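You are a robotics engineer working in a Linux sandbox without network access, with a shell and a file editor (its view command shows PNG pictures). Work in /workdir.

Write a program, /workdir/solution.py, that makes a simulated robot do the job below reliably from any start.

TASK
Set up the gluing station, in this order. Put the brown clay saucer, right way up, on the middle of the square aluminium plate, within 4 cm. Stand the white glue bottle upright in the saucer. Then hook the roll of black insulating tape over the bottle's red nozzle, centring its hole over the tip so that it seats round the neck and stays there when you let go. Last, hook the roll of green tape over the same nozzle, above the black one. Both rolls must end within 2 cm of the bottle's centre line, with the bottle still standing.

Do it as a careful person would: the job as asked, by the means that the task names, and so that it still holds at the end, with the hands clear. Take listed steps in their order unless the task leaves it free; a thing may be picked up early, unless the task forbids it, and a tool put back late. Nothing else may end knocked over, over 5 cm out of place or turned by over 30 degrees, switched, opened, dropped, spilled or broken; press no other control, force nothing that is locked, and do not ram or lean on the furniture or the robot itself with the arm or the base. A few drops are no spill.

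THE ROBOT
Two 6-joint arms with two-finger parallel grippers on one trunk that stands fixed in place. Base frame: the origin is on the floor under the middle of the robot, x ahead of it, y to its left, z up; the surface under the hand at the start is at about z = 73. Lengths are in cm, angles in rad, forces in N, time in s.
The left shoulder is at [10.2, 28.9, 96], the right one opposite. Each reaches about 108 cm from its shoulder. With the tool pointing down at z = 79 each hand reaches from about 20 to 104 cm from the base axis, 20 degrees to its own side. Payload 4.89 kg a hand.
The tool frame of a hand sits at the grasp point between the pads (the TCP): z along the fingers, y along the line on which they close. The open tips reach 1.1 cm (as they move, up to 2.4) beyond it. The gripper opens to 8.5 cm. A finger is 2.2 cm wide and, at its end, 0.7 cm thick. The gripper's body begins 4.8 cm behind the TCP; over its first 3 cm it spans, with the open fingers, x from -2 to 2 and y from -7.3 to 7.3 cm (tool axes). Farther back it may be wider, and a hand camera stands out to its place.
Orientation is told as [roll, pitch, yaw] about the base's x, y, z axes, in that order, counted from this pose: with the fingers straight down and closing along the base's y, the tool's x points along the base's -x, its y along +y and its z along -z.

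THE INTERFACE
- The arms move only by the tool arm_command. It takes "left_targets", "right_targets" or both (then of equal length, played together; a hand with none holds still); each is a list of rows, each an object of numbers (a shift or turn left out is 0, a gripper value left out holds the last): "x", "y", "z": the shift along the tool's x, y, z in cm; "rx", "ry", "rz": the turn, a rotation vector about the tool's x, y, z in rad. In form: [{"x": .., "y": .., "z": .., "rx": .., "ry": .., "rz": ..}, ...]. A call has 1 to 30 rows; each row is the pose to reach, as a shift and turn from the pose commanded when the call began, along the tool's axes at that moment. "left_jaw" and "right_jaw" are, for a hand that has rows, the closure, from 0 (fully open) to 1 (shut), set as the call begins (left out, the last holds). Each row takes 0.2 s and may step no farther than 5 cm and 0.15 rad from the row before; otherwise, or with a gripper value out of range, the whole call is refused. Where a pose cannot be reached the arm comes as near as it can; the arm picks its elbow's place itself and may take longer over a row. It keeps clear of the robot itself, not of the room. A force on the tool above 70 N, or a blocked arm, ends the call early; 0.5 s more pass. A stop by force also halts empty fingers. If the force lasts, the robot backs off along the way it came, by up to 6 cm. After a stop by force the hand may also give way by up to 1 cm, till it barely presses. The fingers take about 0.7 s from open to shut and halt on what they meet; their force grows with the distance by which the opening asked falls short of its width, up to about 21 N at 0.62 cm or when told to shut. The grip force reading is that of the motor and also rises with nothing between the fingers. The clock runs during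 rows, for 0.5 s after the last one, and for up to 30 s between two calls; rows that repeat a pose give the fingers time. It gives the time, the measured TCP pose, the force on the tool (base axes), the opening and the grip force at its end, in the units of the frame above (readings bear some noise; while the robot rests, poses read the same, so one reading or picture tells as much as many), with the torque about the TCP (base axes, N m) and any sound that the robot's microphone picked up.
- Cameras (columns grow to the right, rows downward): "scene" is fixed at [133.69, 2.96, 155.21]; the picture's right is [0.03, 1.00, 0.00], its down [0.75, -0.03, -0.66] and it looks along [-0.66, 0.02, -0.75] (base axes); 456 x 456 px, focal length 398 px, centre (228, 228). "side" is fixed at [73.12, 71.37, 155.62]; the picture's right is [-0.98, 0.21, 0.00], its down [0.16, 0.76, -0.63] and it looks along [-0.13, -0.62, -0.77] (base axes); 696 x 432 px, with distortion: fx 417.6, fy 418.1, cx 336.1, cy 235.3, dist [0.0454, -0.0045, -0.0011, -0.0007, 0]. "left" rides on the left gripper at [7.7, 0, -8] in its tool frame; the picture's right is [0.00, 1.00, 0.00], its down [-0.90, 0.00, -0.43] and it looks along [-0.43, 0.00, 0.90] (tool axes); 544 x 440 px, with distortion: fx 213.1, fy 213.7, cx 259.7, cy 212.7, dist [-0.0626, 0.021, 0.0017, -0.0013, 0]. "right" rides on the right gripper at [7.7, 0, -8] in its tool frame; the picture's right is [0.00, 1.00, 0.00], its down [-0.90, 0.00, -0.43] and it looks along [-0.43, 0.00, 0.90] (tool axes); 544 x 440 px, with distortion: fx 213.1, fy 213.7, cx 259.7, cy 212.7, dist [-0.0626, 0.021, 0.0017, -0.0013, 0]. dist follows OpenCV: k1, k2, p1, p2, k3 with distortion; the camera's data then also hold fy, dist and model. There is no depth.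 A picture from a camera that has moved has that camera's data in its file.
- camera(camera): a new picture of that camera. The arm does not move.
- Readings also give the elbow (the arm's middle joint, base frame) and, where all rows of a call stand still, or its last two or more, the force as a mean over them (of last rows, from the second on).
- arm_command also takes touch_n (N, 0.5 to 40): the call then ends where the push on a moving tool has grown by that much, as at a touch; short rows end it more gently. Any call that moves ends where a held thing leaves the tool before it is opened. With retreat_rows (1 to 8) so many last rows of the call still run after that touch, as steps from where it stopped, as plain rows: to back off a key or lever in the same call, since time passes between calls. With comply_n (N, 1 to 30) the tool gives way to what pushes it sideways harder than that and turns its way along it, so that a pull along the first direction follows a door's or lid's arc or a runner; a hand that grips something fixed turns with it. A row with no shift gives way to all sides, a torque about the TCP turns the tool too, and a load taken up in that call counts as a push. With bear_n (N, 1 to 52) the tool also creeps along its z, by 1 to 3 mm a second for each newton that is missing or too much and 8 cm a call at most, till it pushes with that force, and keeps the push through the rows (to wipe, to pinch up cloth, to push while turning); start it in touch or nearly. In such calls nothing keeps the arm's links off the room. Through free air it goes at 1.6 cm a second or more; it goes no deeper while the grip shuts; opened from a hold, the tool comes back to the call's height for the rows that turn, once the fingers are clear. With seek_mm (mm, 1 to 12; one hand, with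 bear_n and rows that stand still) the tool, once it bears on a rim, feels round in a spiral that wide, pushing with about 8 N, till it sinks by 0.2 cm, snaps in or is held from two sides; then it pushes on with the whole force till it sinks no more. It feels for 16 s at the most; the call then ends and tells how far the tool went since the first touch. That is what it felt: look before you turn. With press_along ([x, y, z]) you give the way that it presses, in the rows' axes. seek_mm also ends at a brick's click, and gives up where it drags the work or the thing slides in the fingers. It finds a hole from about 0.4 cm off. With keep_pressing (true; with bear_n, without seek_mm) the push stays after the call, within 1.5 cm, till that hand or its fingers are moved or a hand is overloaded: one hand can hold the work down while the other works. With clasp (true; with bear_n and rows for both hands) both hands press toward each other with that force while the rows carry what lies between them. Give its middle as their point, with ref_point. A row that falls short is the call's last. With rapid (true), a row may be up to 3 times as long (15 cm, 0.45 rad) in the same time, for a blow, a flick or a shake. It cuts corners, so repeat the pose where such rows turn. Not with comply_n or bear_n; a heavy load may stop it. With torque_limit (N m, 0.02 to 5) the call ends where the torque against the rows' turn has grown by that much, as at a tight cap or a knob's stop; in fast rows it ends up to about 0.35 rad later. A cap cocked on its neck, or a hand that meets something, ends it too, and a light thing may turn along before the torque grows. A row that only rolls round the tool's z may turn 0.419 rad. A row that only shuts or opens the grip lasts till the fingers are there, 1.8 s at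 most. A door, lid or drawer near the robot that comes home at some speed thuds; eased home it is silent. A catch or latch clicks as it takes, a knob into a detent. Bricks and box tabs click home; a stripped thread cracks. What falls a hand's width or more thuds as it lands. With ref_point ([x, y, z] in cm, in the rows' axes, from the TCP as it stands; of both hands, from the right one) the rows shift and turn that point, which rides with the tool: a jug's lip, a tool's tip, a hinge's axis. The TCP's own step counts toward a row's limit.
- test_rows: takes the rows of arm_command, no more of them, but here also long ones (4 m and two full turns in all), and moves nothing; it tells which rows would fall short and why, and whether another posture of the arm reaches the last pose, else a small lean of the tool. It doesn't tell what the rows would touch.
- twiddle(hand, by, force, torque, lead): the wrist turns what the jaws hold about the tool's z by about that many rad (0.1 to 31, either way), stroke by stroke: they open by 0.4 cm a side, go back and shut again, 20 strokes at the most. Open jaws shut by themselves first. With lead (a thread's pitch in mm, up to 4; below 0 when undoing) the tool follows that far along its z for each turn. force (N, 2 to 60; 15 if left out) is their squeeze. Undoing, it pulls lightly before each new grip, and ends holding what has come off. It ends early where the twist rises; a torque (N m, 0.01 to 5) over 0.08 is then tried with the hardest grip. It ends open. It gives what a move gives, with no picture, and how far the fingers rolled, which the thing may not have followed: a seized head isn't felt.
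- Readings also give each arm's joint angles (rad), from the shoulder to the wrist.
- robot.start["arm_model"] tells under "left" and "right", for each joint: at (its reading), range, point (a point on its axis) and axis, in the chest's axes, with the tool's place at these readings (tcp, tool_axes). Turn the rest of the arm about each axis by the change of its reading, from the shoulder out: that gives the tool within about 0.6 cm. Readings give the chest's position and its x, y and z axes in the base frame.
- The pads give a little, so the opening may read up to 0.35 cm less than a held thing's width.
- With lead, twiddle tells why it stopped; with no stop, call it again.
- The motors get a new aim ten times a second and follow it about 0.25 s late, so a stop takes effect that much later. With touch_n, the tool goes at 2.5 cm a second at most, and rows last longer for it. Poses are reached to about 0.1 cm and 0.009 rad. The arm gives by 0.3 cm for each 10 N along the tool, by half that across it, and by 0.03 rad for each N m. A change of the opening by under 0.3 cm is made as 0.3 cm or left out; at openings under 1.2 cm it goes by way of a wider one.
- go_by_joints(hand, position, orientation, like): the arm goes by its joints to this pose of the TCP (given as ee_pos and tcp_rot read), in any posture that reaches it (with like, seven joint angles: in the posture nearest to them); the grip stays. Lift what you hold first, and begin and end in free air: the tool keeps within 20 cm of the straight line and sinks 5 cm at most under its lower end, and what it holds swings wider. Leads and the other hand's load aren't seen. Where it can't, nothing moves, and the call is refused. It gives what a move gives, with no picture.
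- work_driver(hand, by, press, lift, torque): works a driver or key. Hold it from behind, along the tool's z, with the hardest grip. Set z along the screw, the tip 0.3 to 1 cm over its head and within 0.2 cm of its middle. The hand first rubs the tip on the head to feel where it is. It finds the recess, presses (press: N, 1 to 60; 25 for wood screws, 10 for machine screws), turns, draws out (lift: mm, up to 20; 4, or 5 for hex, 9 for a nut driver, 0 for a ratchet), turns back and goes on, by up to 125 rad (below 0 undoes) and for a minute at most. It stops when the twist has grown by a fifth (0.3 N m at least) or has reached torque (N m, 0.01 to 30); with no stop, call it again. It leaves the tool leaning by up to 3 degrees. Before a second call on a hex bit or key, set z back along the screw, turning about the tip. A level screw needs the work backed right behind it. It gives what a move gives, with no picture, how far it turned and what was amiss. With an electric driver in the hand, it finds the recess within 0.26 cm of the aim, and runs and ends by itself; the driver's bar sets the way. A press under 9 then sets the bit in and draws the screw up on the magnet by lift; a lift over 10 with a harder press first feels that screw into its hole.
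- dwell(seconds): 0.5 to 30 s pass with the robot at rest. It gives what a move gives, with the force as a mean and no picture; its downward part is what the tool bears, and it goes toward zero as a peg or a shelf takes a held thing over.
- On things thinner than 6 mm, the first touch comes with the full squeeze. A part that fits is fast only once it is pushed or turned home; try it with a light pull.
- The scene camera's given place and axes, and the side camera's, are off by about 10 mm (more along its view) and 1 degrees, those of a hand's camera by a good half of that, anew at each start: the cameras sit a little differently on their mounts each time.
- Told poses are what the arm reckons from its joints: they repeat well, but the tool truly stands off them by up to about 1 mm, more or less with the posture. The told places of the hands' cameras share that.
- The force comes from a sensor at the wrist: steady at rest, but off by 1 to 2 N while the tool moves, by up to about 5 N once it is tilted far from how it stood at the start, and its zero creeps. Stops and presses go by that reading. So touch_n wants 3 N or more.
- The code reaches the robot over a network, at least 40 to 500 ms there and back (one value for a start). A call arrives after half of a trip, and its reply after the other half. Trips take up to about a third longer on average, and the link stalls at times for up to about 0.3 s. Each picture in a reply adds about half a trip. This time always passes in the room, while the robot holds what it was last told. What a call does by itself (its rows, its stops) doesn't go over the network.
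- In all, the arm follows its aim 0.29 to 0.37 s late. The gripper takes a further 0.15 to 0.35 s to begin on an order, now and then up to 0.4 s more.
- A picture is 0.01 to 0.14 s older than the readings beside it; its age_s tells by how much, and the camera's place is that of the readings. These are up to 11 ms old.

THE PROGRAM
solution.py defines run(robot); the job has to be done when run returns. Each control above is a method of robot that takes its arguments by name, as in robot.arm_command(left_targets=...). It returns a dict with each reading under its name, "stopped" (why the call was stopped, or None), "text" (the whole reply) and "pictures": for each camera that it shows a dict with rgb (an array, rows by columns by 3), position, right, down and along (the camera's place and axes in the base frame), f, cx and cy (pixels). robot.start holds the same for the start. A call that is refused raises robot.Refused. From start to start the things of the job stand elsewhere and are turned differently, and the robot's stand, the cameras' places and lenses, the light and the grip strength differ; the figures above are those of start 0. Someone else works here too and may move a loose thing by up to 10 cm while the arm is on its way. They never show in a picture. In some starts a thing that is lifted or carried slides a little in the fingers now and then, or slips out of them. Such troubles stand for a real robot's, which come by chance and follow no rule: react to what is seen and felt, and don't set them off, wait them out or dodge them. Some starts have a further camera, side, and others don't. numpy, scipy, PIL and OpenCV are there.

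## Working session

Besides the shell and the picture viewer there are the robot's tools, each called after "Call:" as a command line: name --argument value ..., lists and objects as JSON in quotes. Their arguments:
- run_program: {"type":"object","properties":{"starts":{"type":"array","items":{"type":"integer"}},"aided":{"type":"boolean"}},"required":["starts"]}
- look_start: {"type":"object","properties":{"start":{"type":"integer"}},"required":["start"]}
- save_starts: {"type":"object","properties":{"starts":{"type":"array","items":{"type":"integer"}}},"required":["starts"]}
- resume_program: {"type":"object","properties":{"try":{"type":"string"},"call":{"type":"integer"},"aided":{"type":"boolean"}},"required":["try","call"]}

Start 0 reads:
time: 0.0
left_ee_pos: [51.3, 42.49, 107.79]
left_tcp_rot: [0.002, 0.0, 0.002]
left_force: [0.0, 0.0, 0.0]
left_moment: [0.0, 0.0, 0.0]
left_grip_width: 8.51
left_grasp_force: 0.1
left_joint angles: [-0.311, -0.129, 0.0, 1.857, 1.73, 1.573, -0.309]
left_elbow: [1.0, 39.71, 138.1]
right_ee_pos: [55.55, -7.52, 109.54]
right_tcp_rot: [0.002, 0.0, 0.0]
right_force: [0.0, 0.0, 0.0]
right_moment: [0.0, 0.0, 0.0]
right_grip_width: 8.51
right_grasp_force: 0.0
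right_joint angles: [0.384, 0.232, 0.0, 1.431, 1.663, 1.569, 0.384]
right_elbow: [14.81, -37.71, 137.4]
chest position: [-0.0, -0.01, 95.99]
chest axes: [[1.0, 0.0, 0.0], [0.0, 1.0, 0.0], [0.0, 0.0, 1.0]]
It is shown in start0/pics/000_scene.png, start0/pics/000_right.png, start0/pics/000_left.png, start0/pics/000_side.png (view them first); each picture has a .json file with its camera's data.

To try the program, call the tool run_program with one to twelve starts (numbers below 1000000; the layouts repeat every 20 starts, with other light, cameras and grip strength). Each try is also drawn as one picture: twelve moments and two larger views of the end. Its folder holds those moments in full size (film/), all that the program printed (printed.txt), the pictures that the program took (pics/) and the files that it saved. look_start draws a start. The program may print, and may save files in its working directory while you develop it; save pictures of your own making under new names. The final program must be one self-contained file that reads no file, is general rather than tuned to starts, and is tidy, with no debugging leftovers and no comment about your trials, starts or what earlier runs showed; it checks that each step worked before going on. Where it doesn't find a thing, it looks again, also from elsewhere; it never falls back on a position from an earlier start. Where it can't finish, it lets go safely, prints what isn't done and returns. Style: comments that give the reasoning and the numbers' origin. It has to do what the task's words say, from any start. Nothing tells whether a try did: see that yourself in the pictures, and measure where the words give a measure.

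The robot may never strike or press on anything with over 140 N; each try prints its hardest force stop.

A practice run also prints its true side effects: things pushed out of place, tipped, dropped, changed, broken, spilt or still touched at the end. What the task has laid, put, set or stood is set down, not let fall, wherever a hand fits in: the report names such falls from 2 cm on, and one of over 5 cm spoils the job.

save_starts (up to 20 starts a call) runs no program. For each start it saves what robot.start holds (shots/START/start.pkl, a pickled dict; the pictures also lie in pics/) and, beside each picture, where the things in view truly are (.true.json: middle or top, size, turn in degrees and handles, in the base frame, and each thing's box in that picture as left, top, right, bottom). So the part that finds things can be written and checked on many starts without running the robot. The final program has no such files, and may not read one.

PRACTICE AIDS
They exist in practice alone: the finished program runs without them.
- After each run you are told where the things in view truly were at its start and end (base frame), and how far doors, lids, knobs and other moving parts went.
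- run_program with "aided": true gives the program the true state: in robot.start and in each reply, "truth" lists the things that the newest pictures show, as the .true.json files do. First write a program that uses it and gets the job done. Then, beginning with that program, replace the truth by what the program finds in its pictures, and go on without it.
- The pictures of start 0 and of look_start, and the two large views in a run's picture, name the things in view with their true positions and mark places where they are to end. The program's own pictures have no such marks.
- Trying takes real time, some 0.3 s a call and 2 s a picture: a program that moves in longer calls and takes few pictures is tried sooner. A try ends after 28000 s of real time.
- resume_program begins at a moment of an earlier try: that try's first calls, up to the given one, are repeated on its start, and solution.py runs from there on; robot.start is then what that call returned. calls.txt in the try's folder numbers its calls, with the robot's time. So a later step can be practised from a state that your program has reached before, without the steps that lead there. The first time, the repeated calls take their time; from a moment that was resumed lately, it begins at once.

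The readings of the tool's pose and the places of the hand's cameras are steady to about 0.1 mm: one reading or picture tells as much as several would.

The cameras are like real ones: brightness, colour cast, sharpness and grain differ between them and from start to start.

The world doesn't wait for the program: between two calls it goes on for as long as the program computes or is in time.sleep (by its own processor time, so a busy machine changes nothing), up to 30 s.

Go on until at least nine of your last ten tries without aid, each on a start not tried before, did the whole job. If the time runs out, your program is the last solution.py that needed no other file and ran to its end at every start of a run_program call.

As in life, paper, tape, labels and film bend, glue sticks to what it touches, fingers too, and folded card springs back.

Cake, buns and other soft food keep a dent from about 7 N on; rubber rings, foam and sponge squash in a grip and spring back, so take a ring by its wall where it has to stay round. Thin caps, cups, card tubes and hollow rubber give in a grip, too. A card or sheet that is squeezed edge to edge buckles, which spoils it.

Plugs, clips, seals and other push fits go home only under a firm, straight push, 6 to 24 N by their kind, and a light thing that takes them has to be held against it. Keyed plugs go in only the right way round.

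```bash
cd /workdir; ls -laR . | head -50; cat start0/pics/*.json; nproc; free -g; python3 -c "import cv2, scipy, numpy; print(cv2.__version__, scipy.__version__, numpy.__version__)"; python3 --version
```

```text
.:
total 16
drwxr-xr-x  4 agent agent 4096 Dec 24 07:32 .
drwxr-xr-x 22 root  root  4096 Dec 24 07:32 ..
drwxr-xr-x  2 agent agent 4096 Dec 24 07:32 pics
drwxr-xr-x  3 agent agent 4096 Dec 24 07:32 start0

./pics:
total 8
drwxr-xr-x 2 agent agent 4096 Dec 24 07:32 .
drwxr-xr-x 4 agent agent 4096 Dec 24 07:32 ..

./start0:
total 12
drwxr-xr-x 3 agent agent 4096 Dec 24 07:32 .
drwxr-xr-x 4 agent agent 4096 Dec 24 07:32 ..
drwxr-xr-x 2 agent agent 4096 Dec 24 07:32 pics

./start0/pics:
total 1380
drwxr-xr-x 2 agent agent   4096 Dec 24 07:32 .
drwxr-xr-x 3 agent agent   4096 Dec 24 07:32 ..
-rw-r--r-- 1 agent agent    271 Jan  1  1970 000_left.json
-rw-r--r-- 1 agent agent 334061 Jan  1  1970 000_left.png
-rw-r--r-- 1 agent agent    272 Jan  1  1970 000_right.json
-rw-r--r-- 1 agent agent 317168 Jan  1  1970 000_right.png
-rw-r--r-- 1 agent agent    194 Jan  1  1970 000_scene.json
-rw-r--r-- 1 agent agent 288921 Jan  1  1970 000_scene.png
-rw-r--r-- 1 agent agent    276 Jan  1  1970 000_side.json
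-rw-r--r-- 1 agent agent 439618 Jan  1  1970 000_side.png
{"position": [43.49, 42.44, 115.84], "right": [-0.0016, 1.0, 0.0007], "down": [0.9025, 0.0011, 0.4306], "along": [0.4306, 0.0014, -0.9025], "f": 213.1, "cx": 259.7, "cy": 212.7, "fy": 213.7, "dist": [-0.0626, 0.021, 0.0017, -0.0013, 0], "model": "radial", "age_s": 0.037}{"position": [47.98, -7.58, 117.55], "right": [-0.0002, 1.0, 0.0017], "down": [0.9028, -0.0005, 0.4301], "along": [0.4301, 0.0016, -0.9028], "f": 213.1, "cx": 259.7, "cy": 212.7, "fy": 213.7, "dist": [-0.0626, 0.021, 0.0017, -0.0013, 0], "model": "radial", "age_s": 0.037}{"position": [133.69, 2.96, 155.21], "right": [0.0348, 0.9994, 0.0], "down": [0.7497, -0.0261, -0.6612], "along": [-0.6608, 0.023, -0.7502], "f": 397.7, "cx": 228.0, "cy": 228.0, "age_s": 0.078}{"position": [73.12, 71.37, 155.62], "right": [-0.9785, 0.2061, 0.0], "down": [0.1597, 0.7582, -0.6321], "along": [-0.1303, -0.6185, -0.7749], "f": 417.6, "cx": 336.1, "cy": 235.3, "fy": 418.1, "dist": [0.0454, -0.0045, -0.0011, -0.0007, 0], "model": "radial", "age_s": 0.105}2
               total        used        free      shared  buff/cache   available
Mem:               3           0           3           0           0           3
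Swap:              0           0           0
4.12.0 1.16.1 2.3.5
Python 3.13.15
```

View /workdir/start0/pics/000_scene.png

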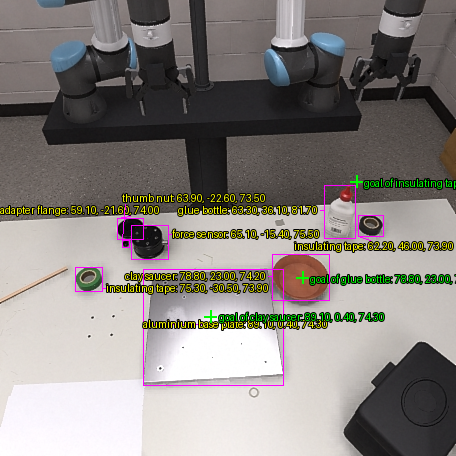

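View /workdir/start0/pics/000_right.png

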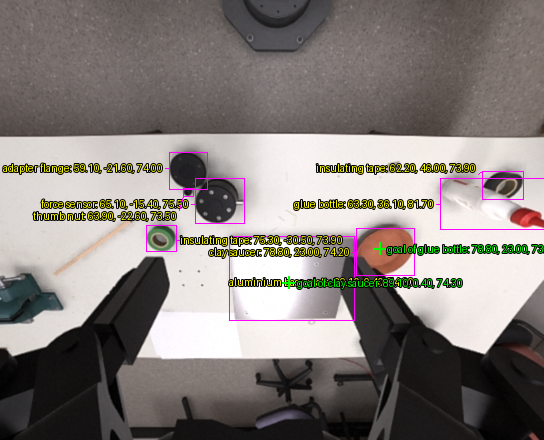

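View /workdir/start0/pics/000_left.png

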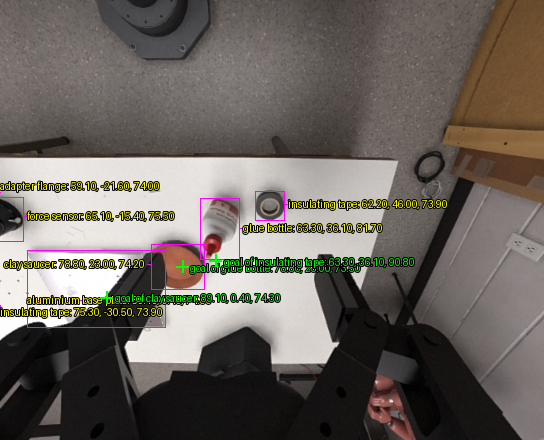

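View /workdir/start0/pics/000_side.png

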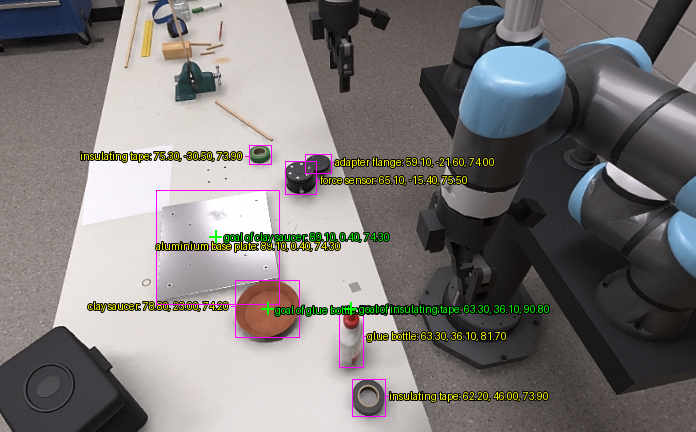

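Call:
save_starts --starts '[0,1,2,3,4,5,6,7,8,9,10,11,12,13,14,15,16,17,18,19]'

```text
shots/0: start.pkl, pics/000_scene.true.json, pics/000_right.true.json, pics/000_left.true.json, pics/000_side.true.json
shots/1: start.pkl, pics/000_scene.true.json, pics/000_right.true.json, pics/000_left.true.json, pics/000_side.true.json
shots/2: start.pkl, pics/000_scene.true.json, pics/000_right.true.json, pics/000_left.true.json, pics/000_side.true.json
shots/3: start.pkl, pics/000_scene.true.json, pics/000_right.true.json, pics/000_left.true.json, pics/000_side.true.json
shots/4: start.pkl, pics/000_scene.true.json, pics/000_right.true.json, pics/000_left.true.json, pics/000_side.true.json
shots/5: start.pkl, pics/000_scene.true.json, pics/000_right.true.json, pics/000_left.true.json, pics/000_side.true.json
shots/6: start.pkl, pics/000_scene.true.json, pics/000_right.true.json, pics/000_left.true.json, pics/000_side.true.json
shots/7: start.pkl, pics/000_scene.true.json, pics/000_right.true.json, pics/000_left.true.json, pics/000_side.true.json
shots/8: start.pkl, pics/000_scene.true.json, pics/000_right.true.json, pics/000_left.true.json, pics/000_side.true.json
shots/9: start.pkl, pics/000_scene.true.json, pics/000_right.true.json, pics/000_left.true.json, pics/000_side.true.json
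shots/10: start.pkl, pics/000_scene.true.json, pics/000_right.true.json, pics/000_left.true.json, pics/000_side.true.json
shots/11: start.pkl, pics/000_scene.true.json, pics/000_right.true.json, pics/000_left.true.json, pics/000_side.true.json
shots/12: start.pkl, pics/000_scene.true.json, pics/000_right.true.json, pics/000_left.true.json, pics/000_side.true.json
shots/13: start.pkl, pics/000_scene.true.json, pics/000_right.true.json, pics/000_left.true.json, pics/000_side.true.json
shots/14: start.pkl, pics/000_scene.true.json, pics/000_right.true.json, pics/000_left.true.json, pics/000_side.true.json
shots/15: start.pkl, pics/000_scene.true.json, pics/000_right.true.json, pics/000_left.true.json, pics/000_side.true.json
shots/16: start.pkl, pics/000_scene.true.json, pics/000_right.true.json, pics/000_left.true.json, pics/000_side.true.json
shots/17: start.pkl, pics/000_scene.true.json, pics/000_right.true.json, pics/000_left.true.json, pics/000_side.true.json
shots/18: start.pkl, pics/000_scene.true.json, pics/000_right.true.json, pics/000_left.true.json, pics/000_side.true.json
shots/19: start.pkl, pics/000_scene.true.json, pics/000_right.true.json, pics/000_left.true.json, pics/000_side.true.json
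```

```bash
cd /workdir; ls shots/0 shots/0/pics; cat shots/0/pics/000_scene.true.json; echo; python3 -c "
import pickle
d=pickle.load(open('shots/0/start.pkl','rb'))
for k,v in d.items():
    if k=='pictures':
        for c,p in v.items(): print(c,{a:(b if a!='rgb' else b.shape) for a,b in p.items()})
    else: print(k,repr(v))
"
```

```text
shots/0:
pics
start.pkl

shots/0/pics:
000_left.json
000_left.png
000_left.true.json
000_right.json
000_right.png
000_right.true.json
000_scene.json
000_scene.png
000_scene.true.json
000_side.json
000_side.png
000_side.true.json
{"time_s": 0.0, "things": [{"name": "clay saucer", "centre": [78.8, 23.0, 74.2], "size": [14.0, 13.6, 2.5], "yaw": 7.0, "tilt": 0, "foot_top_z": [73.0, 75.5], "box": [272, 254, 329, 300]}, {"name": "aluminium base plate", "top": [89.1, 0.4, 74.3], "size": [24.0, 26.0], "yaw": 0.0, "box": [143, 269, 283, 385]}, {"name": "glue bottle", "centre": [63.3, 36.1, 81.7], "size": [6.6, 4.2, 17.5], "yaw": -119.0, "tilt": 0, "foot_top_z": [73.0, 90.5], "box": [324, 185, 355, 238]}, {"name": "plant saucer", "top": [78.8, 23.0, 73.5], "size": [8.2, 8.2], "yaw": 7.0}, {"name": "insulating tape", "centre": [62.2, 46.0, 73.9], "size": [6.2, 6.2, 1.9], "yaw": 106.0, "tilt": 0, "foot_top_z": [73.0, 74.9], "box": [358, 215, 383, 236]}, {"name": "insulating tape", "centre": [75.3, -30.5, 73.9], "size": [6.2, 6.2, 1.9], "yaw": 148.0, "tilt": 0, "foot_top_z": [73.0, 74.9], "box": [75, 267, 102, 291]}, {"name": "force sensor", "centre": [65.1, -15.4, 75.5], "size": [8.4, 9.5, 5.0], "yaw": 10.0, "tilt": 0, "foot_top_z": [73.0, 78.0], "box": [131, 225, 168, 259]}, {"name": "adapter flange", "centre": [59.1, -21.6, 74.0], "size": [7.4, 7.4, 2.1], "yaw": 0.0, "tilt": 0, "foot_top_z": [73.0, 75.1], "box": [117, 218, 143, 239]}, {"name":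 "thumb nut", "centre": [63.9, -22.6, 73.5], "size": [1.8, 1.8, 1.1], "yaw": 0.0, "tilt": 0, "foot_top_z": [73.0, 74.1], "box": [122, 240, 129, 247]}]}
stopped None
text 'time: 0.0\nleft_ee_pos: [51.3, 42.49, 107.79]\nleft_tcp_rot: [0.002, 0.0, 0.002]\nleft_force: [0.0, 0.0, 0.0]\nleft_moment: [0.0, 0.0, 0.0]\nleft_grip_width: 8.51\nleft_grasp_force: 0.1\nleft_joint angles: [-0.311, -0.129, 0.0, 1.857, 1.73, 1.573, -0.309]\nleft_elbow: [1.0, 39.71, 138.1]\nright_ee_pos: [55.55, -7.52, 109.54]\nright_tcp_rot: [0.002, 0.0, 0.0]\nright_force: [0.0, 0.0, 0.0]\nright_moment: [0.0, 0.0, 0.0]\nright_grip_width: 8.51\nright_grasp_force: 0.0\nright_joint angles: [0.384, 0.232, 0.0, 1.431, 1.663, 1.569, 0.384]\nright_elbow: [14.81, -37.71, 137.4]\nchest position: [-0.0, -0.01, 95.99]\nchest axes: [[1.0, 0.0, 0.0], [0.0, 1.0, 0.0], [0.0, 0.0, 1.0]]'
time 0.0
left_ee_pos [51.3, 42.49, 107.79]
left_tcp_rot [0.002, 0.0, 0.002]
left_force [0.0, 0.0, 0.0]
left_moment [0.0, 0.0, 0.0]
left_grip_width 8.51
left_grasp_force 0.1
left_joint angles [-0.311, -0.129, 0.0, 1.857, 1.73, 1.573, -0.309]
left_elbow [1.0, 39.71, 138.1]
right_ee_pos [55.55, -7.52, 109.54]
right_tcp_rot [0.002, 0.0, 0.0]
right_force [0.0, 0.0, 0.0]
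right_moment [0.0, 0.0, 0.0]
right_grip_width 8.51
right_grasp_force 0.0
right_joint angles [0.384, 0.232, 0.0, 1.431, 1.663, 1.569, 0.384]
right_elbow [14.81, -37.71, 137.4]
chest position [-0.0, -0.01, 95.99]
chest axes [[1.0, 0.0, 0.0], [0.0, 1.0, 0.0], [0.0, 0.0, 1.0]]
scene {'position': array([133.69,   2.96, 155.21]), 'right': array([0.0348, 0.9994, 0.    ]), 'down': array([ 0.7497, -0.0261, -0.6612]), 'along': array([-0.6608,  0.023 , -0.7502]), 'f': 397.7, 'cx': 228.0, 'cy': 228.0, 'age_s': 0.078, 'rgb': (456, 456, 3)}
right {'position': array([ 47.98,  -7.58, 117.55]), 'right': array([-2.0e-04,  1.0e+00,  1.7e-03]), 'down': array([ 9.028e-01, -5.000e-04,  4.301e-01]), 'along': array([ 0.4301,  0.0016, -0.9028]), 'f': 213.1, 'cx': 259.7, 'cy': 212.7, 'fy': 213.7, 'dist': array([-0.0626,  0.021 ,  0.0017, -0.0013,  0.    ]), 'model': 'radial', 'age_s': 0.037, 'rgb': (440, 544, 3)}
left {'position': array([ 43.49,  42.44, 115.84]), 'right': array([-1.6e-03,  1.0e+00,  7.0e-04]), 'down': array([0.9025, 0.0011, 0.4306]), 'along': array([ 0.4306,  0.0014, -0.9025]), 'f': 213.1, 'cx': 259.7, 'cy': 212.7, 'fy': 213.7, 'dist': array([-0.0626,  0.021 ,  0.0017, -0.0013,  0.    ]), 'model': 'radial', 'age_s': 0.037, 'rgb': (440, 544, 3)}
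side {'position': array([ 73.12,  71.37, 155.62]), 'right': array([-0.9785,  0.2061,  0.    ]), 'down': array([ 0.1597,  0.7582, -0.6321]), 'along': array([-0.1303, -0.6185, -0.7749]), 'f': 417.6, 'cx': 336.1, 'cy': 235.3, 'fy': 418.1, 'dist': array([ 0.0454, -0.0045, -0.0011, -0.0007,  0.    ]), 'model': 'radial', 'age_s': 0.105, 'rgb': (432, 696, 3)}
arm_model {'left': {'at': [-0.31084, -0.12881, 0.0, 1.85703, 1.72875, 1.57202, -0.30945], 'range': [[-2.96706, 2.96706], [-1.65806, 1.95477], [0.0, 0.0], [0.03491, 2.86234], [-1.15192, 4.76475], [-2.96706, 2.96706], [-3.05433, 3.05433]], 'point': [[6.0, 42.0, 0.0], [10.22, 28.86, 0.0], [10.22, 28.86, 0.0], [1.02, 39.66, 42.15], [37.88, 51.5, 36.01], [41.76, 39.41, 36.01], [51.28, 42.48, 26.01]], 'axis': [[0.0, 0.0, -1.0], [-0.3058, 0.9521, 0.0], [0.0, 0.0, 0.0], [-0.3058, 0.9521, 0.0], [0.3058, -0.9521, 0.0], [0.9521, 0.3058, 0.0007], [-0.0003, -0.0013, 1.0]], 'slides': [False, False, False, False, False, False, False], 'tcp': [51.29, 42.5, 11.81], 'tool_axes': [[-1.0, -0.0014, -0.0003], [-0.0014, 1.0, 0.0013], [0.0003, 0.0013, -1.0]]}, 'right': {'at': [0.3831, 0.2323, 0.0, 1.43047, 1.66312, 1.5687, 0.38345], 'range': [[-2.96706, 2.96706], [-1.65806, 1.95477], [0.0, 0.0], [0.03491, 2.86234], [-1.15192, 4.76475], [-2.96706, 2.96706], [-3.05433, 3.05433]], 'point': [[6.0, -42.0, 0.0], [0.84, -29.2, 0.0], [0.84, -29.2, 0.0], [14.81, -37.69, 41.36], [51.02, -23.1, 37.76], [46.27, -11.32, 37.76], [55.54, -7.56, 27.76]], 'axis': [[0.0, 0.0, 1.0], [-0.3739, 0.9275, 0.0], [0.0, 0.0, 0.0], [-0.3739, 0.9275, 0.0], [0.3739, -0.9275, 0.0], [-0.9275, -0.3739, -0.0004], [-0.0004, 0.0021, -1.0]], 'slides': [False, False, False, False, False, False, False], 'tcp': [55.54, -7.53, 13.56], 'tool_axes': [[-1.0, 0.0002, 0.0004], [0.0002, 1.0,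 0.0021], [-0.0004, 0.0021, -1.0]]}}
```

```bash
cd /workdir; cat > tools_ls.py <<'E'
import pickle, json, glob, sys
import numpy as np
for s in range(20):
    d=pickle.load(open(f'shots/{s}/start.pkl','rb'))
    print('==',s,list(d['pictures']), d['left_ee_pos'], d['right_ee_pos'], d['chest position'], 'scene',d['pictures']['scene']['position'], d['pictures']['scene']['f'])
    seen={}
    for f in sorted(glob.glob(f'shots/{s}/pics/*.true.json')):
        for t in json.load(open(f))['things']:
            k=(t['name'],tuple(t.get('centre',t.get('top'))))
            seen.setdefault(k,[t,[]])[1].append(f.split('_')[-1].split('.')[0][:2])
    for k,(t,c) in seen.items():
        if t['name'] in('plant saucer',): continue
        print('   ',k[0][:12].ljust(12),k[1],t['size'],t['yaw'],t.get('tilt'),t.get('foot_top_z'),''.join(c))
E
python3 tools_ls.py
```

```text
== 0 ['scene', 'right', 'left', 'side'] [51.3, 42.49, 107.79] [55.55, -7.52, 109.54] [-0.0, -0.01, 95.99] scene [133.69   2.96 155.21] 397.7
    clay saucer  (78.8, 23.0, 74.2) [14.0, 13.6, 2.5] 7.0 0 [73.0, 75.5] leriscsi
    aluminium ba (89.1, 0.4, 74.3) [24.0, 26.0] 0.0 None None leriscsi
    glue bottle  (63.3, 36.1, 81.7) [6.6, 4.2, 17.5] -119.0 0 [73.0, 90.5] leriscsi
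    insulating t (62.2, 46.0, 73.9) [6.2, 6.2, 1.9] 106.0 0 [73.0, 74.9] leriscsi
    insulating t (75.3, -30.5, 73.9) [6.2, 6.2, 1.9] 148.0 0 [73.0, 74.9] leriscsi
    force sensor (65.1, -15.4, 75.5) [8.4, 9.5, 5.0] 10.0 0 [73.0, 78.0] leriscsi
    adapter flan (59.1, -21.6, 74.0) [7.4, 7.4, 2.1] 0.0 0 [73.0, 75.1] leriscsi
    thumb nut    (63.9, -22.6, 73.5) [1.8, 1.8, 1.1] 0.0 0 [73.0, 74.1] leriscsi
== 1 ['scene', 'right', 'left', 'side'] [67.5, 43.87, 106.09] [54.43, -13.69, 113.58] [0.01, 0.0, 96.02] scene [141.7    2.1  160.51] 345.2
    clay saucer  (70.0, 3.6, 74.2) [14.0, 13.6, 2.5] -40.0 0 [73.0, 75.5] leriscsi
    aluminium ba (94.1, 0.4, 74.3) [24.0, 26.0] 0.0 None None leriscsi
    glue bottle  (83.7, 22.0, 81.7) [6.6, 4.2, 17.5] -121.0 0 [73.0, 90.5] leriscsi
    insulating t (80.1, 37.6, 73.9) [6.2, 6.2, 1.9] 14.0 0 [73.0, 74.9] leriscsi
    insulating t (94.1, -42.0, 73.9) [6.2, 6.2, 1.9] 174.0 0 [73.0, 74.9] leriscsi
    adapter flan (64.1, -21.6, 74.0) [7.4, 7.4, 2.1] 0.0 0 [73.0, 75.1] leriscsi
    force sensor (70.1, -15.4, 75.5) [8.4, 9.5, 5.0] 10.0 0 [73.0, 78.0] leriscsi
    thumb nut    (68.9, -22.6, 73.5) [1.8, 1.8, 1.1] 0.0 0 [73.0, 74.1] leriscsi
== 2 ['scene', 'right', 'left', 'side'] [52.23, 32.72, 105.37] [53.94, -15.37, 113.13] [0.02, 0.0, 96.01] scene [ 92.8  -49.68 166.31] 452.6
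    clay saucer  (52.8, 0.2, 74.2) [14.0, 13.6, 2.5] 88.0 0 [73.0, 75.5] leriscsi
    aluminium ba (84.1, 0.4, 74.3) [24.0, 26.0] 0.0 None None leriscsi
    glue bottle  (75.0, 23.9, 81.7) [6.6, 4.2, 17.5] -152.0 0 [73.0, 90.5] leriscsi
    insulating t (52.0, 34.8, 73.9) [6.2, 6.2, 1.9] 7.0 0 [73.0, 74.9] leriscsi
    insulating t (71.8, -38.0, 73.9) [6.2, 6.2, 1.9] 103.0 0 [73.0, 74.9] leriscsi
    force sensor (60.1, -15.4, 75.5) [8.4, 9.5, 5.0] 10.0 0 [73.0, 78.0] leriscsi
    adapter flan (54.1, -21.6, 74.0) [7.4, 7.4, 2.1] 0.0 0 [73.0, 75.1] leriscsi
    thumb nut    (58.9, -22.6, 73.5) [1.8, 1.8, 1.1] 0.0 0 [73.0, 74.1] leriscsi
== 3 ['scene', 'right', 'left', 'side'] [62.96, 38.96, 109.39] [55.19, -9.74, 111.57] [-0.02, -0.02, 96.0] scene [ 88.39  87.31 145.21] 470.1
    clay saucer  (65.5, 11.6, 74.2) [14.0, 13.6, 2.5] 38.0 0 [73.0, 75.5] leriscsi
    aluminium ba (94.1, 5.4, 74.3) [24.0, 26.0] 0.0 None None leriscsi
    glue bottle  (84.9, 35.3, 81.7) [6.6, 4.2, 17.5] -70.0 0 [73.0, 90.5] leriscsi
    insulating t (77.7, 44.8, 73.9) [6.2, 6.2, 1.9] 44.0 0 [73.0, 74.9] leriscsi
    insulating t (65.5, -34.1, 73.9) [6.2, 6.2, 1.9] -17.0 0 [73.0, 74.9] leriscsi
    adapter flan (64.1, -16.6, 74.0) [7.4, 7.4, 2.1] 0.0 0 [73.0, 75.1] leriscsi
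    force sensor (70.1, -10.4, 75.5) [8.4, 9.5, 5.0] 10.0 0 [73.0, 78.0] leriscsi
    thumb nut    (68.9, -17.6, 73.5) [1.8, 1.8, 1.1] 0.0 0 [73.0, 74.1] leriscsi
== 4 ['scene', 'right', 'left', 'side'] [61.78, 44.67, 105.87] [58.23, -13.38, 110.48] [-0.01, -0.02, 95.99] scene [135.69   2.57 163.95] 434.4
    clay saucer  (74.0, 11.3, 74.2) [14.0, 13.6, 2.5] 11.0 0 [73.0, 75.5] leriscsi
    aluminium ba (94.1, 5.4, 74.3) [24.0, 26.0] 0.0 None None leriscsi
    glue bottle  (93.7, 28.9, 81.7) [6.6, 4.2, 17.5] 105.0 0 [73.0, 90.5] leriscsi
    insulating t (72.8, 38.0, 73.9) [6.2, 6.2, 1.9] -22.0 0 [73.0, 74.9] leriscsi
    insulating t (73.0, -31.0, 73.9) [6.2, 6.2, 1.9] 133.0 0 [73.0, 74.9] leriscsi
    adapter flan (64.1, -16.6, 74.0) [7.4, 7.4, 2.1] 0.0 0 [73.0, 75.1] leriscsi
    force sensor (70.1, -10.4, 75.5) [8.4, 9.5, 5.0] 10.0 0 [73.0, 78.0] leriscsi
    thumb nut    (68.9, -17.6, 73.5) [1.8, 1.8, 1.1] 0.0 0 [73.0, 74.1] leriscsi
== 5 ['scene', 'right', 'left', 'side'] [58.71, 34.06, 113.1] [56.59, -20.59, 111.82] [0.0, 0.01, 95.99] scene [140.88 -21.78 157.86] 359.8
    clay saucer  (72.9, 1.2, 74.2) [14.0, 13.6, 2.5] -161.0 0 [73.0, 75.5] leriscsi
    aluminium ba (94.1, 0.4, 74.3) [24.0, 26.0] 0.0 None None leriscsi
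    glue bottle  (97.4, 44.4, 81.7) [6.6, 4.2, 17.5] 8.0 0 [73.0, 90.5] leriscsi
    insulating t (72.4, 29.4, 73.9) [6.2, 6.2, 1.9] 144.0 0 [73.0, 74.9] leriscsi
    insulating t (100.3, -35.7, 73.9) [6.2, 6.2, 1.9] 68.0 0 [73.0, 74.9] leriscsi
    adapter flan (64.1, -21.6, 74.0) [7.4, 7.4, 2.1] 0.0 0 [73.0, 75.1] leriscsi
    force sensor (70.1, -15.4, 75.5) [8.4, 9.5, 5.0] 10.0 0 [73.0, 78.0] leriscsi
    thumb nut    (68.9, -22.6, 73.5) [1.8, 1.8, 1.1] 0.0 0 [73.0, 74.1] leriscsi
== 6 ['scene', 'right', 'left', 'side'] [49.8, 25.7, 112.38] [65.1, -15.74, 105.37] [-0.0, -0.01, 96.01] scene [123.2   47.51 149.74] 400.4
    clay saucer  (62.6, -5.0, 74.2) [14.0, 13.6, 2.5] 3.0 0 [73.0, 75.5] leriscsi
    aluminium ba (84.1, -4.6, 74.3) [24.0, 26.0] 0.0 None None leriscsi
    glue bottle  (59.5, 37.6, 81.7) [6.6, 4.2, 17.5] -63.0 0 [73.0, 90.5] leriscsi
    insulating t (76.4, 40.4, 73.9) [6.2, 6.2, 1.9] -122.0 0 [73.0, 74.9] leriscsi
    insulating t (83.0, -37.3, 73.9) [6.2, 6.2, 1.9] 31.0 0 [73.0, 74.9] leriscsi
    force sensor (60.1, -20.4, 75.5) [8.4, 9.5, 5.0] 10.0 0 [73.0, 78.0] leriscsi
    thumb nut    (58.9, -27.6, 73.5) [1.8, 1.8, 1.1] 0.0 0 [73.0, 74.1] leriscsi
    adapter flan (54.1, -26.6, 74.0) [7.4, 7.4, 2.1] 0.0 0 [73.0, 75.1] leriscsiTraceback (most recent call last):
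  File "/workdir/tools_ls.py", line 13, in <module>
    print('   ',k[0][:12].ljust(12),k[1],t['size'],t['yaw'],t.get('tilt'),t.get('foot_top_z'),''.join(c))
                                         ~^^^^^^^^
KeyError: 'size'
```

```bash
cd /workdir; mkdir -p view; python3 -c "
import pickle,cv2,numpy as np
ims=[pickle.load(open(f'shots/{s}/start.pkl','rb'))['pictures']['scene']['rgb'] for s in range(20)]
print([i.shape for i in ims])
ims=[cv2.resize(i,(456,456))[140:] for i in ims]
for k in range(2):
  rows=[np.hstack(ims[k*10+r*4:k*10+r*4+4] if r<2 else ims[k*10+8:k*10+10]+[ims[0]*0]*2) for r in range(3)]
  cv2.imwrite(f'view/scenes{k}.png',np.vstack(rows)[...,::-1])
"
```

```text
[(456, 456, 3), (456, 456, 3), (456, 456, 3), (456, 456, 3), (456, 456, 3), (456, 456, 3), (456, 456, 3), (456, 456, 3), (456, 456, 3), (456, 456, 3), (456, 456, 3), (456, 456, 3), (456, 456, 3), (456, 456, 3), (456, 456, 3), (456, 456, 3), (456, 456, 3), (456, 456, 3), (456, 456, 3), (456, 456, 3)]
```

```bash
cd /workdir; cat > tools_ls.py <<'E'
import pickle, json, glob, sys
import numpy as np
for s in range(7,20):
    d=pickle.load(open(f'shots/{s}/start.pkl','rb'))
    print('==',s,len(d['pictures']), d['left_ee_pos'], d['right_ee_pos'], 'scene',d['pictures']['scene']['position'], d['pictures']['scene']['f'])
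    seen={}
    for f in sorted(glob.glob(f'shots/{s}/pics/*.true.json')):
        for t in json.load(open(f))['things']:
            k=(t['name'],tuple(t.get('centre',t.get('top',[]))))
            seen.setdefault(k,[t,[]])[1].append(f.split('_')[-1].split('.')[0][:2])
    o=[]
    for k,(t,c) in seen.items():
        if t['name'] in('plant saucer','thumb nut','adapter flange'): continue
        if 'size' not in t: print(t); continue
        o.append(f"{k[0][:5]} {k[1][:2]} {t['yaw']:.0f} t{t.get('tilt')} "+(''.join(c) if len(c)<len(d['pictures']) else ''))
    print('    ',' | '.join(o))
E
python3 tools_ls.py
```

```text
== 7 4 [56.91, 38.88, 106.77] [47.32, -2.88, 110.7] scene [138.34 -10.4  137.81] 398.3
     clay  (66.2, 26.2) 7 t0  | alumi (89.1, -4.6) 0 tNone  | glue  (94.0, 42.7) -65 t0  | insul (73.5, 41.2) -44 t0  | insul (68.2, -8.0) -37 t0  | force (65.1, -20.4) 10 t0 
== 8 4 [59.39, 41.75, 112.29] [54.97, -10.92, 113.19] scene [125.36  -4.1  146.72] 444.7
     clay  (58.3, 5.6) 105 t0  | alumi (84.1, 0.4) 0 tNone  | glue  (74.2, 23.1) -160 t0  | insul (58.4, 33.6) -178 t0  | insul (73.8, -20.5) -2 t0  | force (60.1, -15.4) 10 t0 
== 9 4 [63.13, 40.81, 110.13] [54.52, -12.92, 110.04] scene [136.61  -8.75 149.76] 389.2
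     clay  (63.2, 10.3) -42 t0  | alumi (89.1, 0.4) 0 tNone  | glue  (75.9, 37.3) 98 t0  | insul (69.6, 54.5) 143 t0  | insul (76.3, -23.2) -75 t0  | force (65.1, -15.4) 10 t0 
== 10 4 [48.9, 34.87, 114.73] [47.23, -4.31, 110.98] scene [ 99.69  80.21 144.98] 444.4
     clay  (63.8, 10.1) -79 t0  | alumi (94.1, 5.4) 0 tNone  | glue  (84.2, 49.9) -147 t0  | insul (63.7, 45.0) 39 t0  | insul (89.4, -23.5) -159 t0  | force (70.1, -10.4) 10 t0 
== 11 4 [51.63, 35.51, 111.11] [62.1, -17.61, 104.99] scene [106.07  69.43 135.28] 455.1
{'name': 'short wooden stick', 'centre': [72.5, -39.8, 73.3], 'moves': 'turns', 'axis': [-0.84, -0.54, 0.0], 'pivot': [74.1, -42.3, 73.3], 'now': 0.0, 'shut_open': [0.0, 100.0], 'box': [-31, 234, -18, 248]}
{'name': 'short wooden stick', 'centre': [75.7, -44.8, 73.3], 'moves': 'turns', 'axis': [-0.84, -0.54, 0.0], 'pivot': [77.4, -47.3, 73.3], 'now': 0.0, 'shut_open': [0.0, 100.0]}
     clay  (64.4, 21.9) -178 t0  | alumi (89.1, 0.4) 0 tNone  | glue  (83.1, 26.6) 46 t0  | insul (77.0, 36.0) -56 t0  | insul (78.5, -42.5) -111 t0  | force (65.1, -15.4) 10 t0 
== 12 4 [66.53, 40.15, 107.71] [55.6, -6.95, 107.84] scene [177.05 -32.17 153.74] 476.6
     clay  (57.1, 22.9) -91 t0  | alumi (89.1, 0.4) 0 tNone  | glue  (81.0, 26.8) 32 t0  | insul (74.2, 54.3) -168 t0  | insul (82.4, -38.6) 140 t0  | force (65.1, -15.4) 10 t0 
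== 13 4 [59.92, 34.3, 107.71] [53.9, -15.29, 105.77] scene [137.01  57.06 135.05] 417.6
     clay  (70.9, 6.0) -106 t0  | alumi (94.1, 0.4) 0 tNone  | glue  (78.0, 36.3) -44 t0  | insul (62.7, 47.2) 98 t0  | insul (83.4, -26.8) -68 t0  | force (70.1, -15.4) 10 t0 
== 14 4 [62.24, 41.6, 110.24] [52.62, -19.38, 104.84] scene [122.91 -57.89 138.73] 437.7
{'name': 'short wooden stick', 'centre': [72.5, -39.7, 73.3], 'moves': 'turns', 'axis': [-0.84, -0.54, 0.0], 'pivot': [74.2, -42.2, 73.3], 'now': 0.0, 'shut_open': [0.0, 100.0]}
     clay  (66.8, 3.5) 153 t0  | alumi (89.1, 0.4) 0 tNone  | glue  (90.6, 25.5) 165 t0  | insul (66.7, 43.7) 145 t0  | insul (89.9, -36.6) -101 t0  | force (65.1, -15.4) 10 t0 
== 15 4 [49.99, 39.64, 111.62] [55.21, -9.73, 106.46] scene [126.81 -22.74 160.43] 424.3
     clay  (69.5, 15.1) 91 t0  | alumi (94.1, 0.4) 0 tNone  | glue  (67.1, 27.9) -68 t0  | insul (66.0, 46.6) 69 t0  | insul (76.9, -29.6) -113 t0  | force (70.1, -15.4) 10 t0 
== 16 4 [62.35, 39.01, 113.33] [55.17, -9.9, 104.66] scene [124.37 -21.65 157.26] 368.7
{'name': 'short wooden stick', 'centre': [72.5, -34.7, 73.3], 'moves': 'turns', 'axis': [-0.84, -0.54, 0.0], 'pivot': [74.2, -37.2, 73.3], 'now': 0.0, 'shut_open': [0.0, 100.0], 'box': [-30, 195, -24, 205]}
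     clay  (63.6, 11.8) -24 t0  | alumi (89.1, 5.4) 0 tNone  | glue  (95.0, 31.8) -46 t0  | insul (57.7, 33.0) -57 t0  | insul (70.6, -29.0) -54 t0  | force (65.1, -10.4) 10 t0 
== 17 4 [58.27, 30.62, 111.24] [53.68, -16.26, 115.59] scene [149.12 -15.39 141.41] 361.5
     clay  (64.6, 17.8) 46 t0  | alumi (89.1, 5.4) 0 tNone  | glue  (86.5, 28.1) 134 t0  | insul (56.0, 38.7) -158 t0  | insul (87.2, -45.3) -86 t0  | force (65.1, -10.4) 10 t0 
== 18 4 [63.55, 35.11, 108.62] [53.05, -18.1, 111.05] scene [133.54  -4.28 153.17] 425.5
     clay  (68.2, -1.6) -115 t0  | alumi (89.1, -4.6) 0 tNone  | glue  (80.6, 33.7) 121 t0  | insul (82.1, 21.8) 111 t0  | insul (96.8, -26.2) -14 t0  | force (65.1, -20.4) 10 t0 
== 19 4 [58.34, 29.69, 110.89] [53.75, -15.87, 110.28] scene [144.52 -15.22 151.7 ] 345.8
     clay  (60.7, 3.9) 20 t0  | alumi (89.1, -4.6) 0 tNone  | glue  (86.7, 28.9) 55 t0  | insul (74.4, 42.7) -66 t0  | insul (91.8, -44.2) -40 t0  | force (65.1, -20.4) 10 t0 
```

View /workdir/view/scenes0.png

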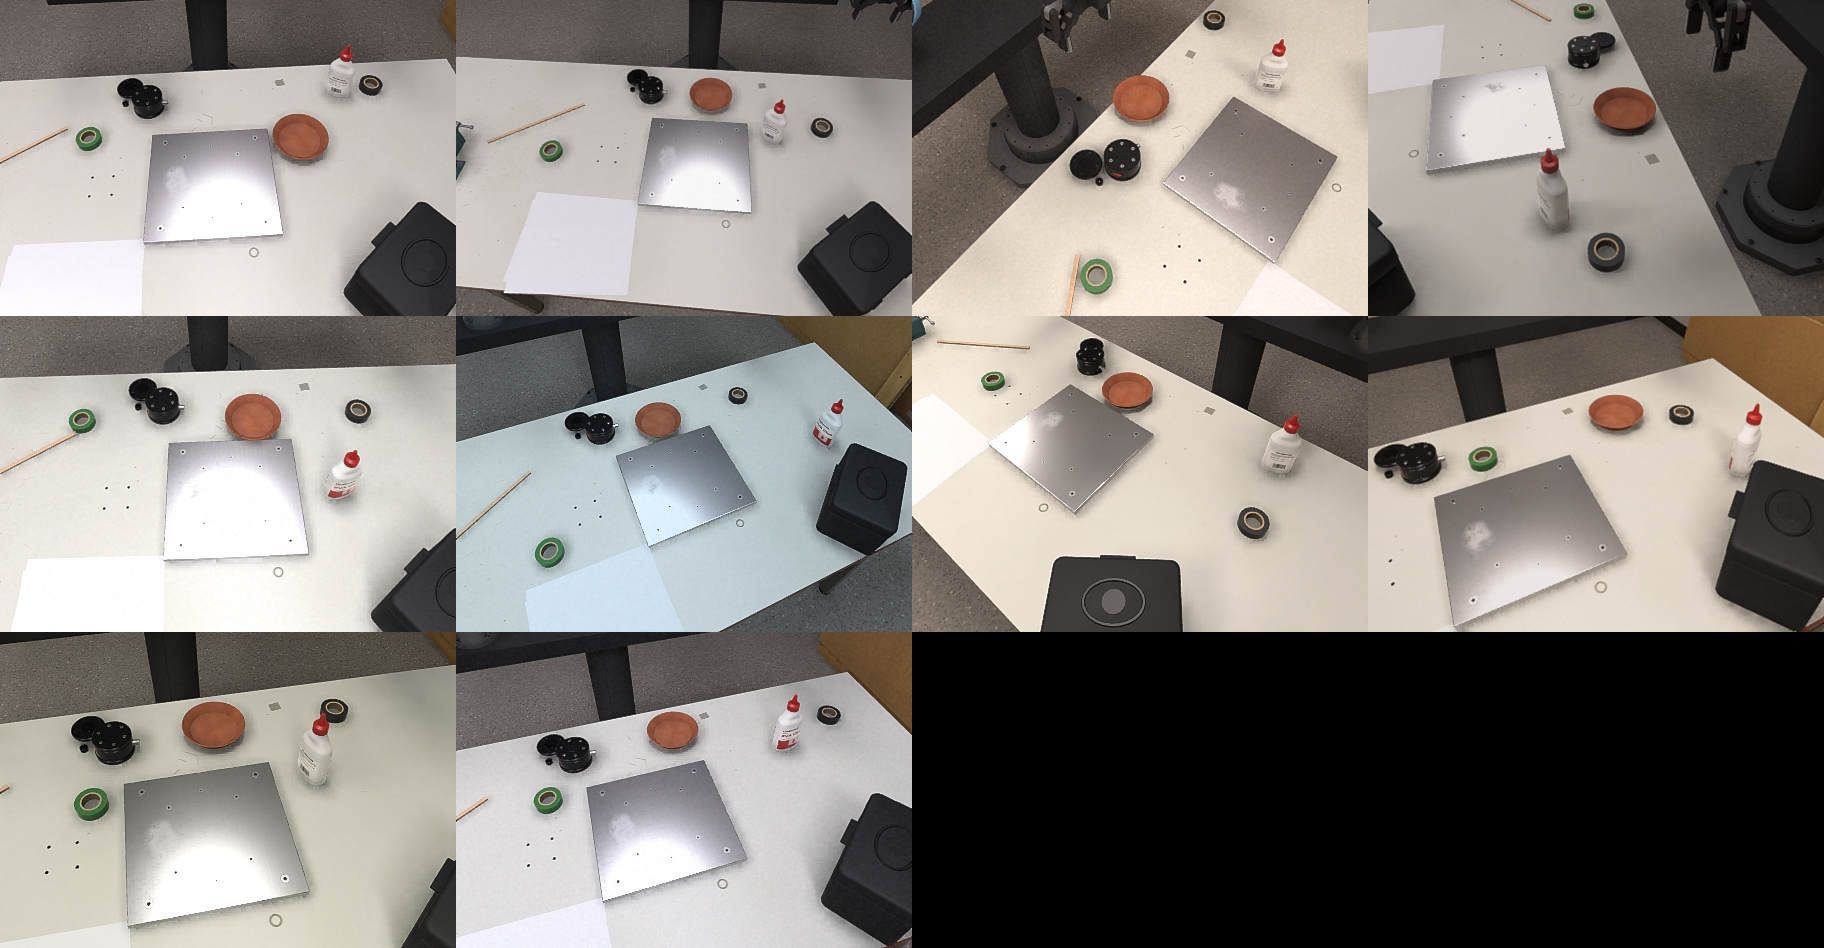

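View /workdir/view/scenes1.png

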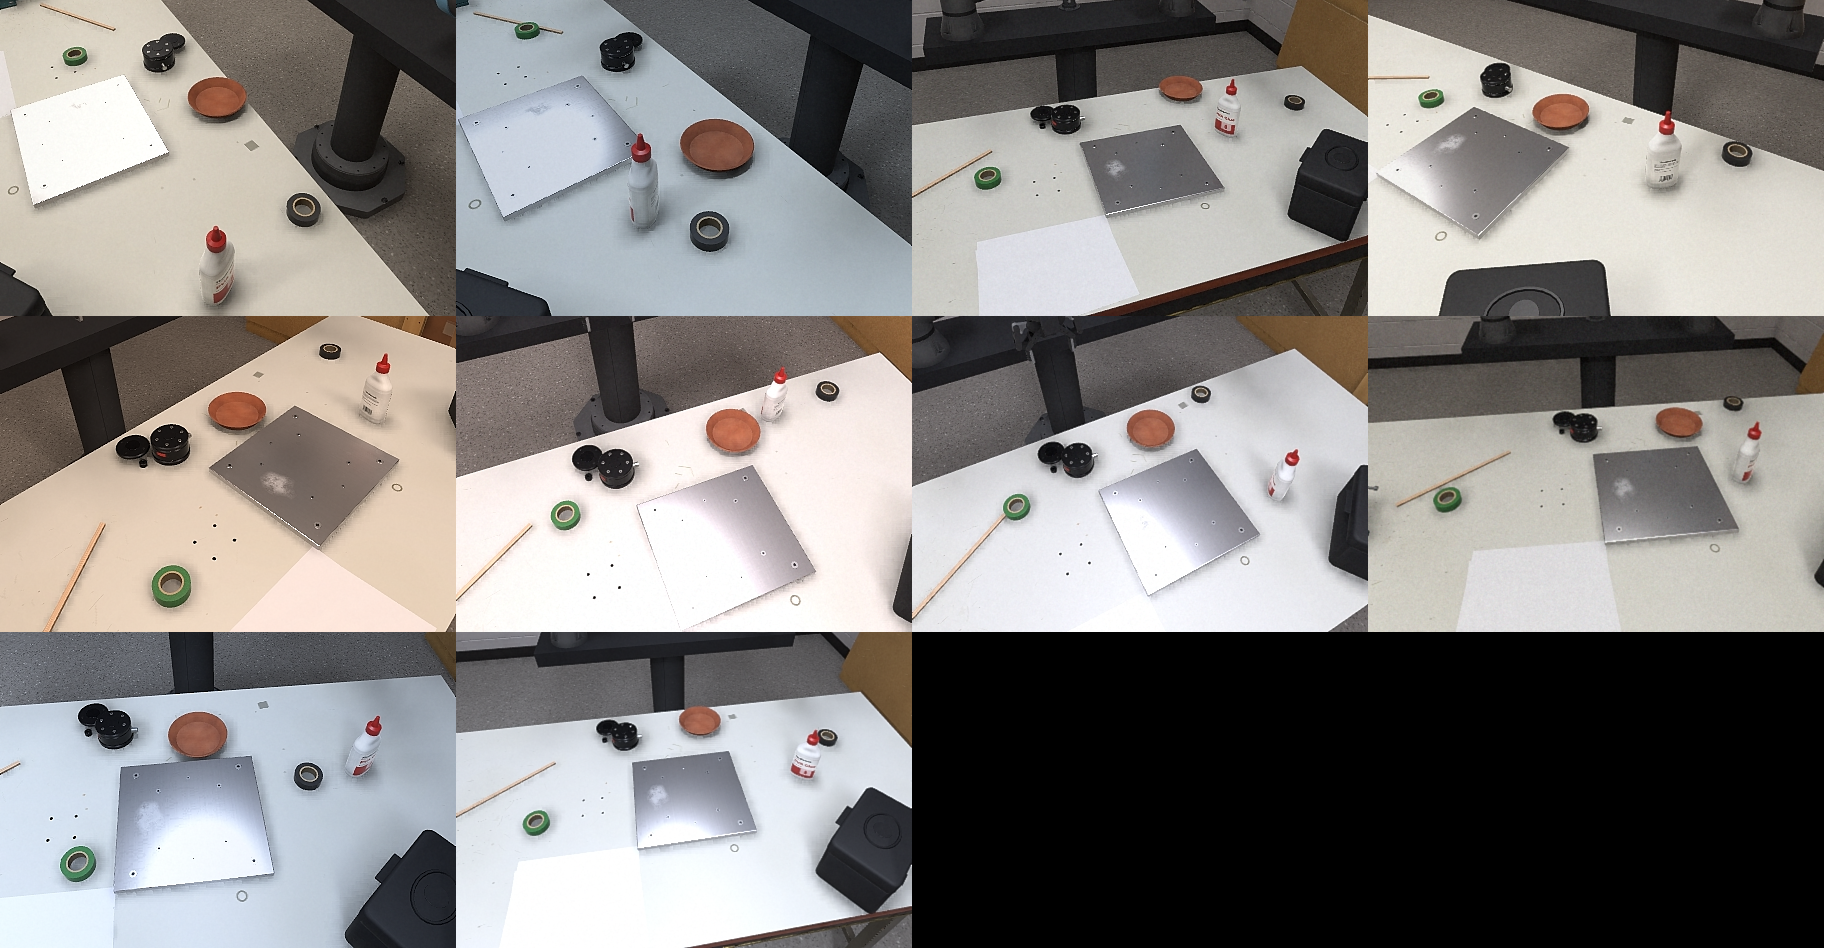

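```bash
cd /workdir; python3 -c "
import pickle,cv2,numpy as np,json
D=[pickle.load(open(f'shots/{s}/start.pkl','rb')) for s in range(20)]
ims=[]
for s in [1,3,5,7,10,11]:
    ims.append(np.hstack([D[s]['pictures'][c]['rgb'][100:380] for c in ('right','left')]))
cv2.imwrite('view/hands.png',np.vstack(ims[:5])[...,::-1])
crops=[]
for s in [0,3,6,8,10,11,13,5]:
  for c in ('scene','side'):
    T=json.load(open(f'shots/{s}/pics/000_{c}.true.json'))['things']
    for t in T:
        if t['name']=='glue bottle' and 'box' in t:
            b=t['box']; cx,cy=(b[0]+b[2])//2,(b[1]+b[3])//2
            im=cv2.getRectSubPix(D[s]['pictures'][c]['rgb'],(56,100),(cx,cy))
            crops.append(cv2.resize(im,None,fx=4,fy=4,interpolation=cv2.INTER_CUBIC))
crops=crops[:16]+[crops[0]*0]*(16-len(crops))
cv2.imwrite('view/bottles.png',np.vstack([np.hstack(crops[:8]),np.hstack(crops[8:16])])[...,::-1])
"
```

```text
(no output)
```

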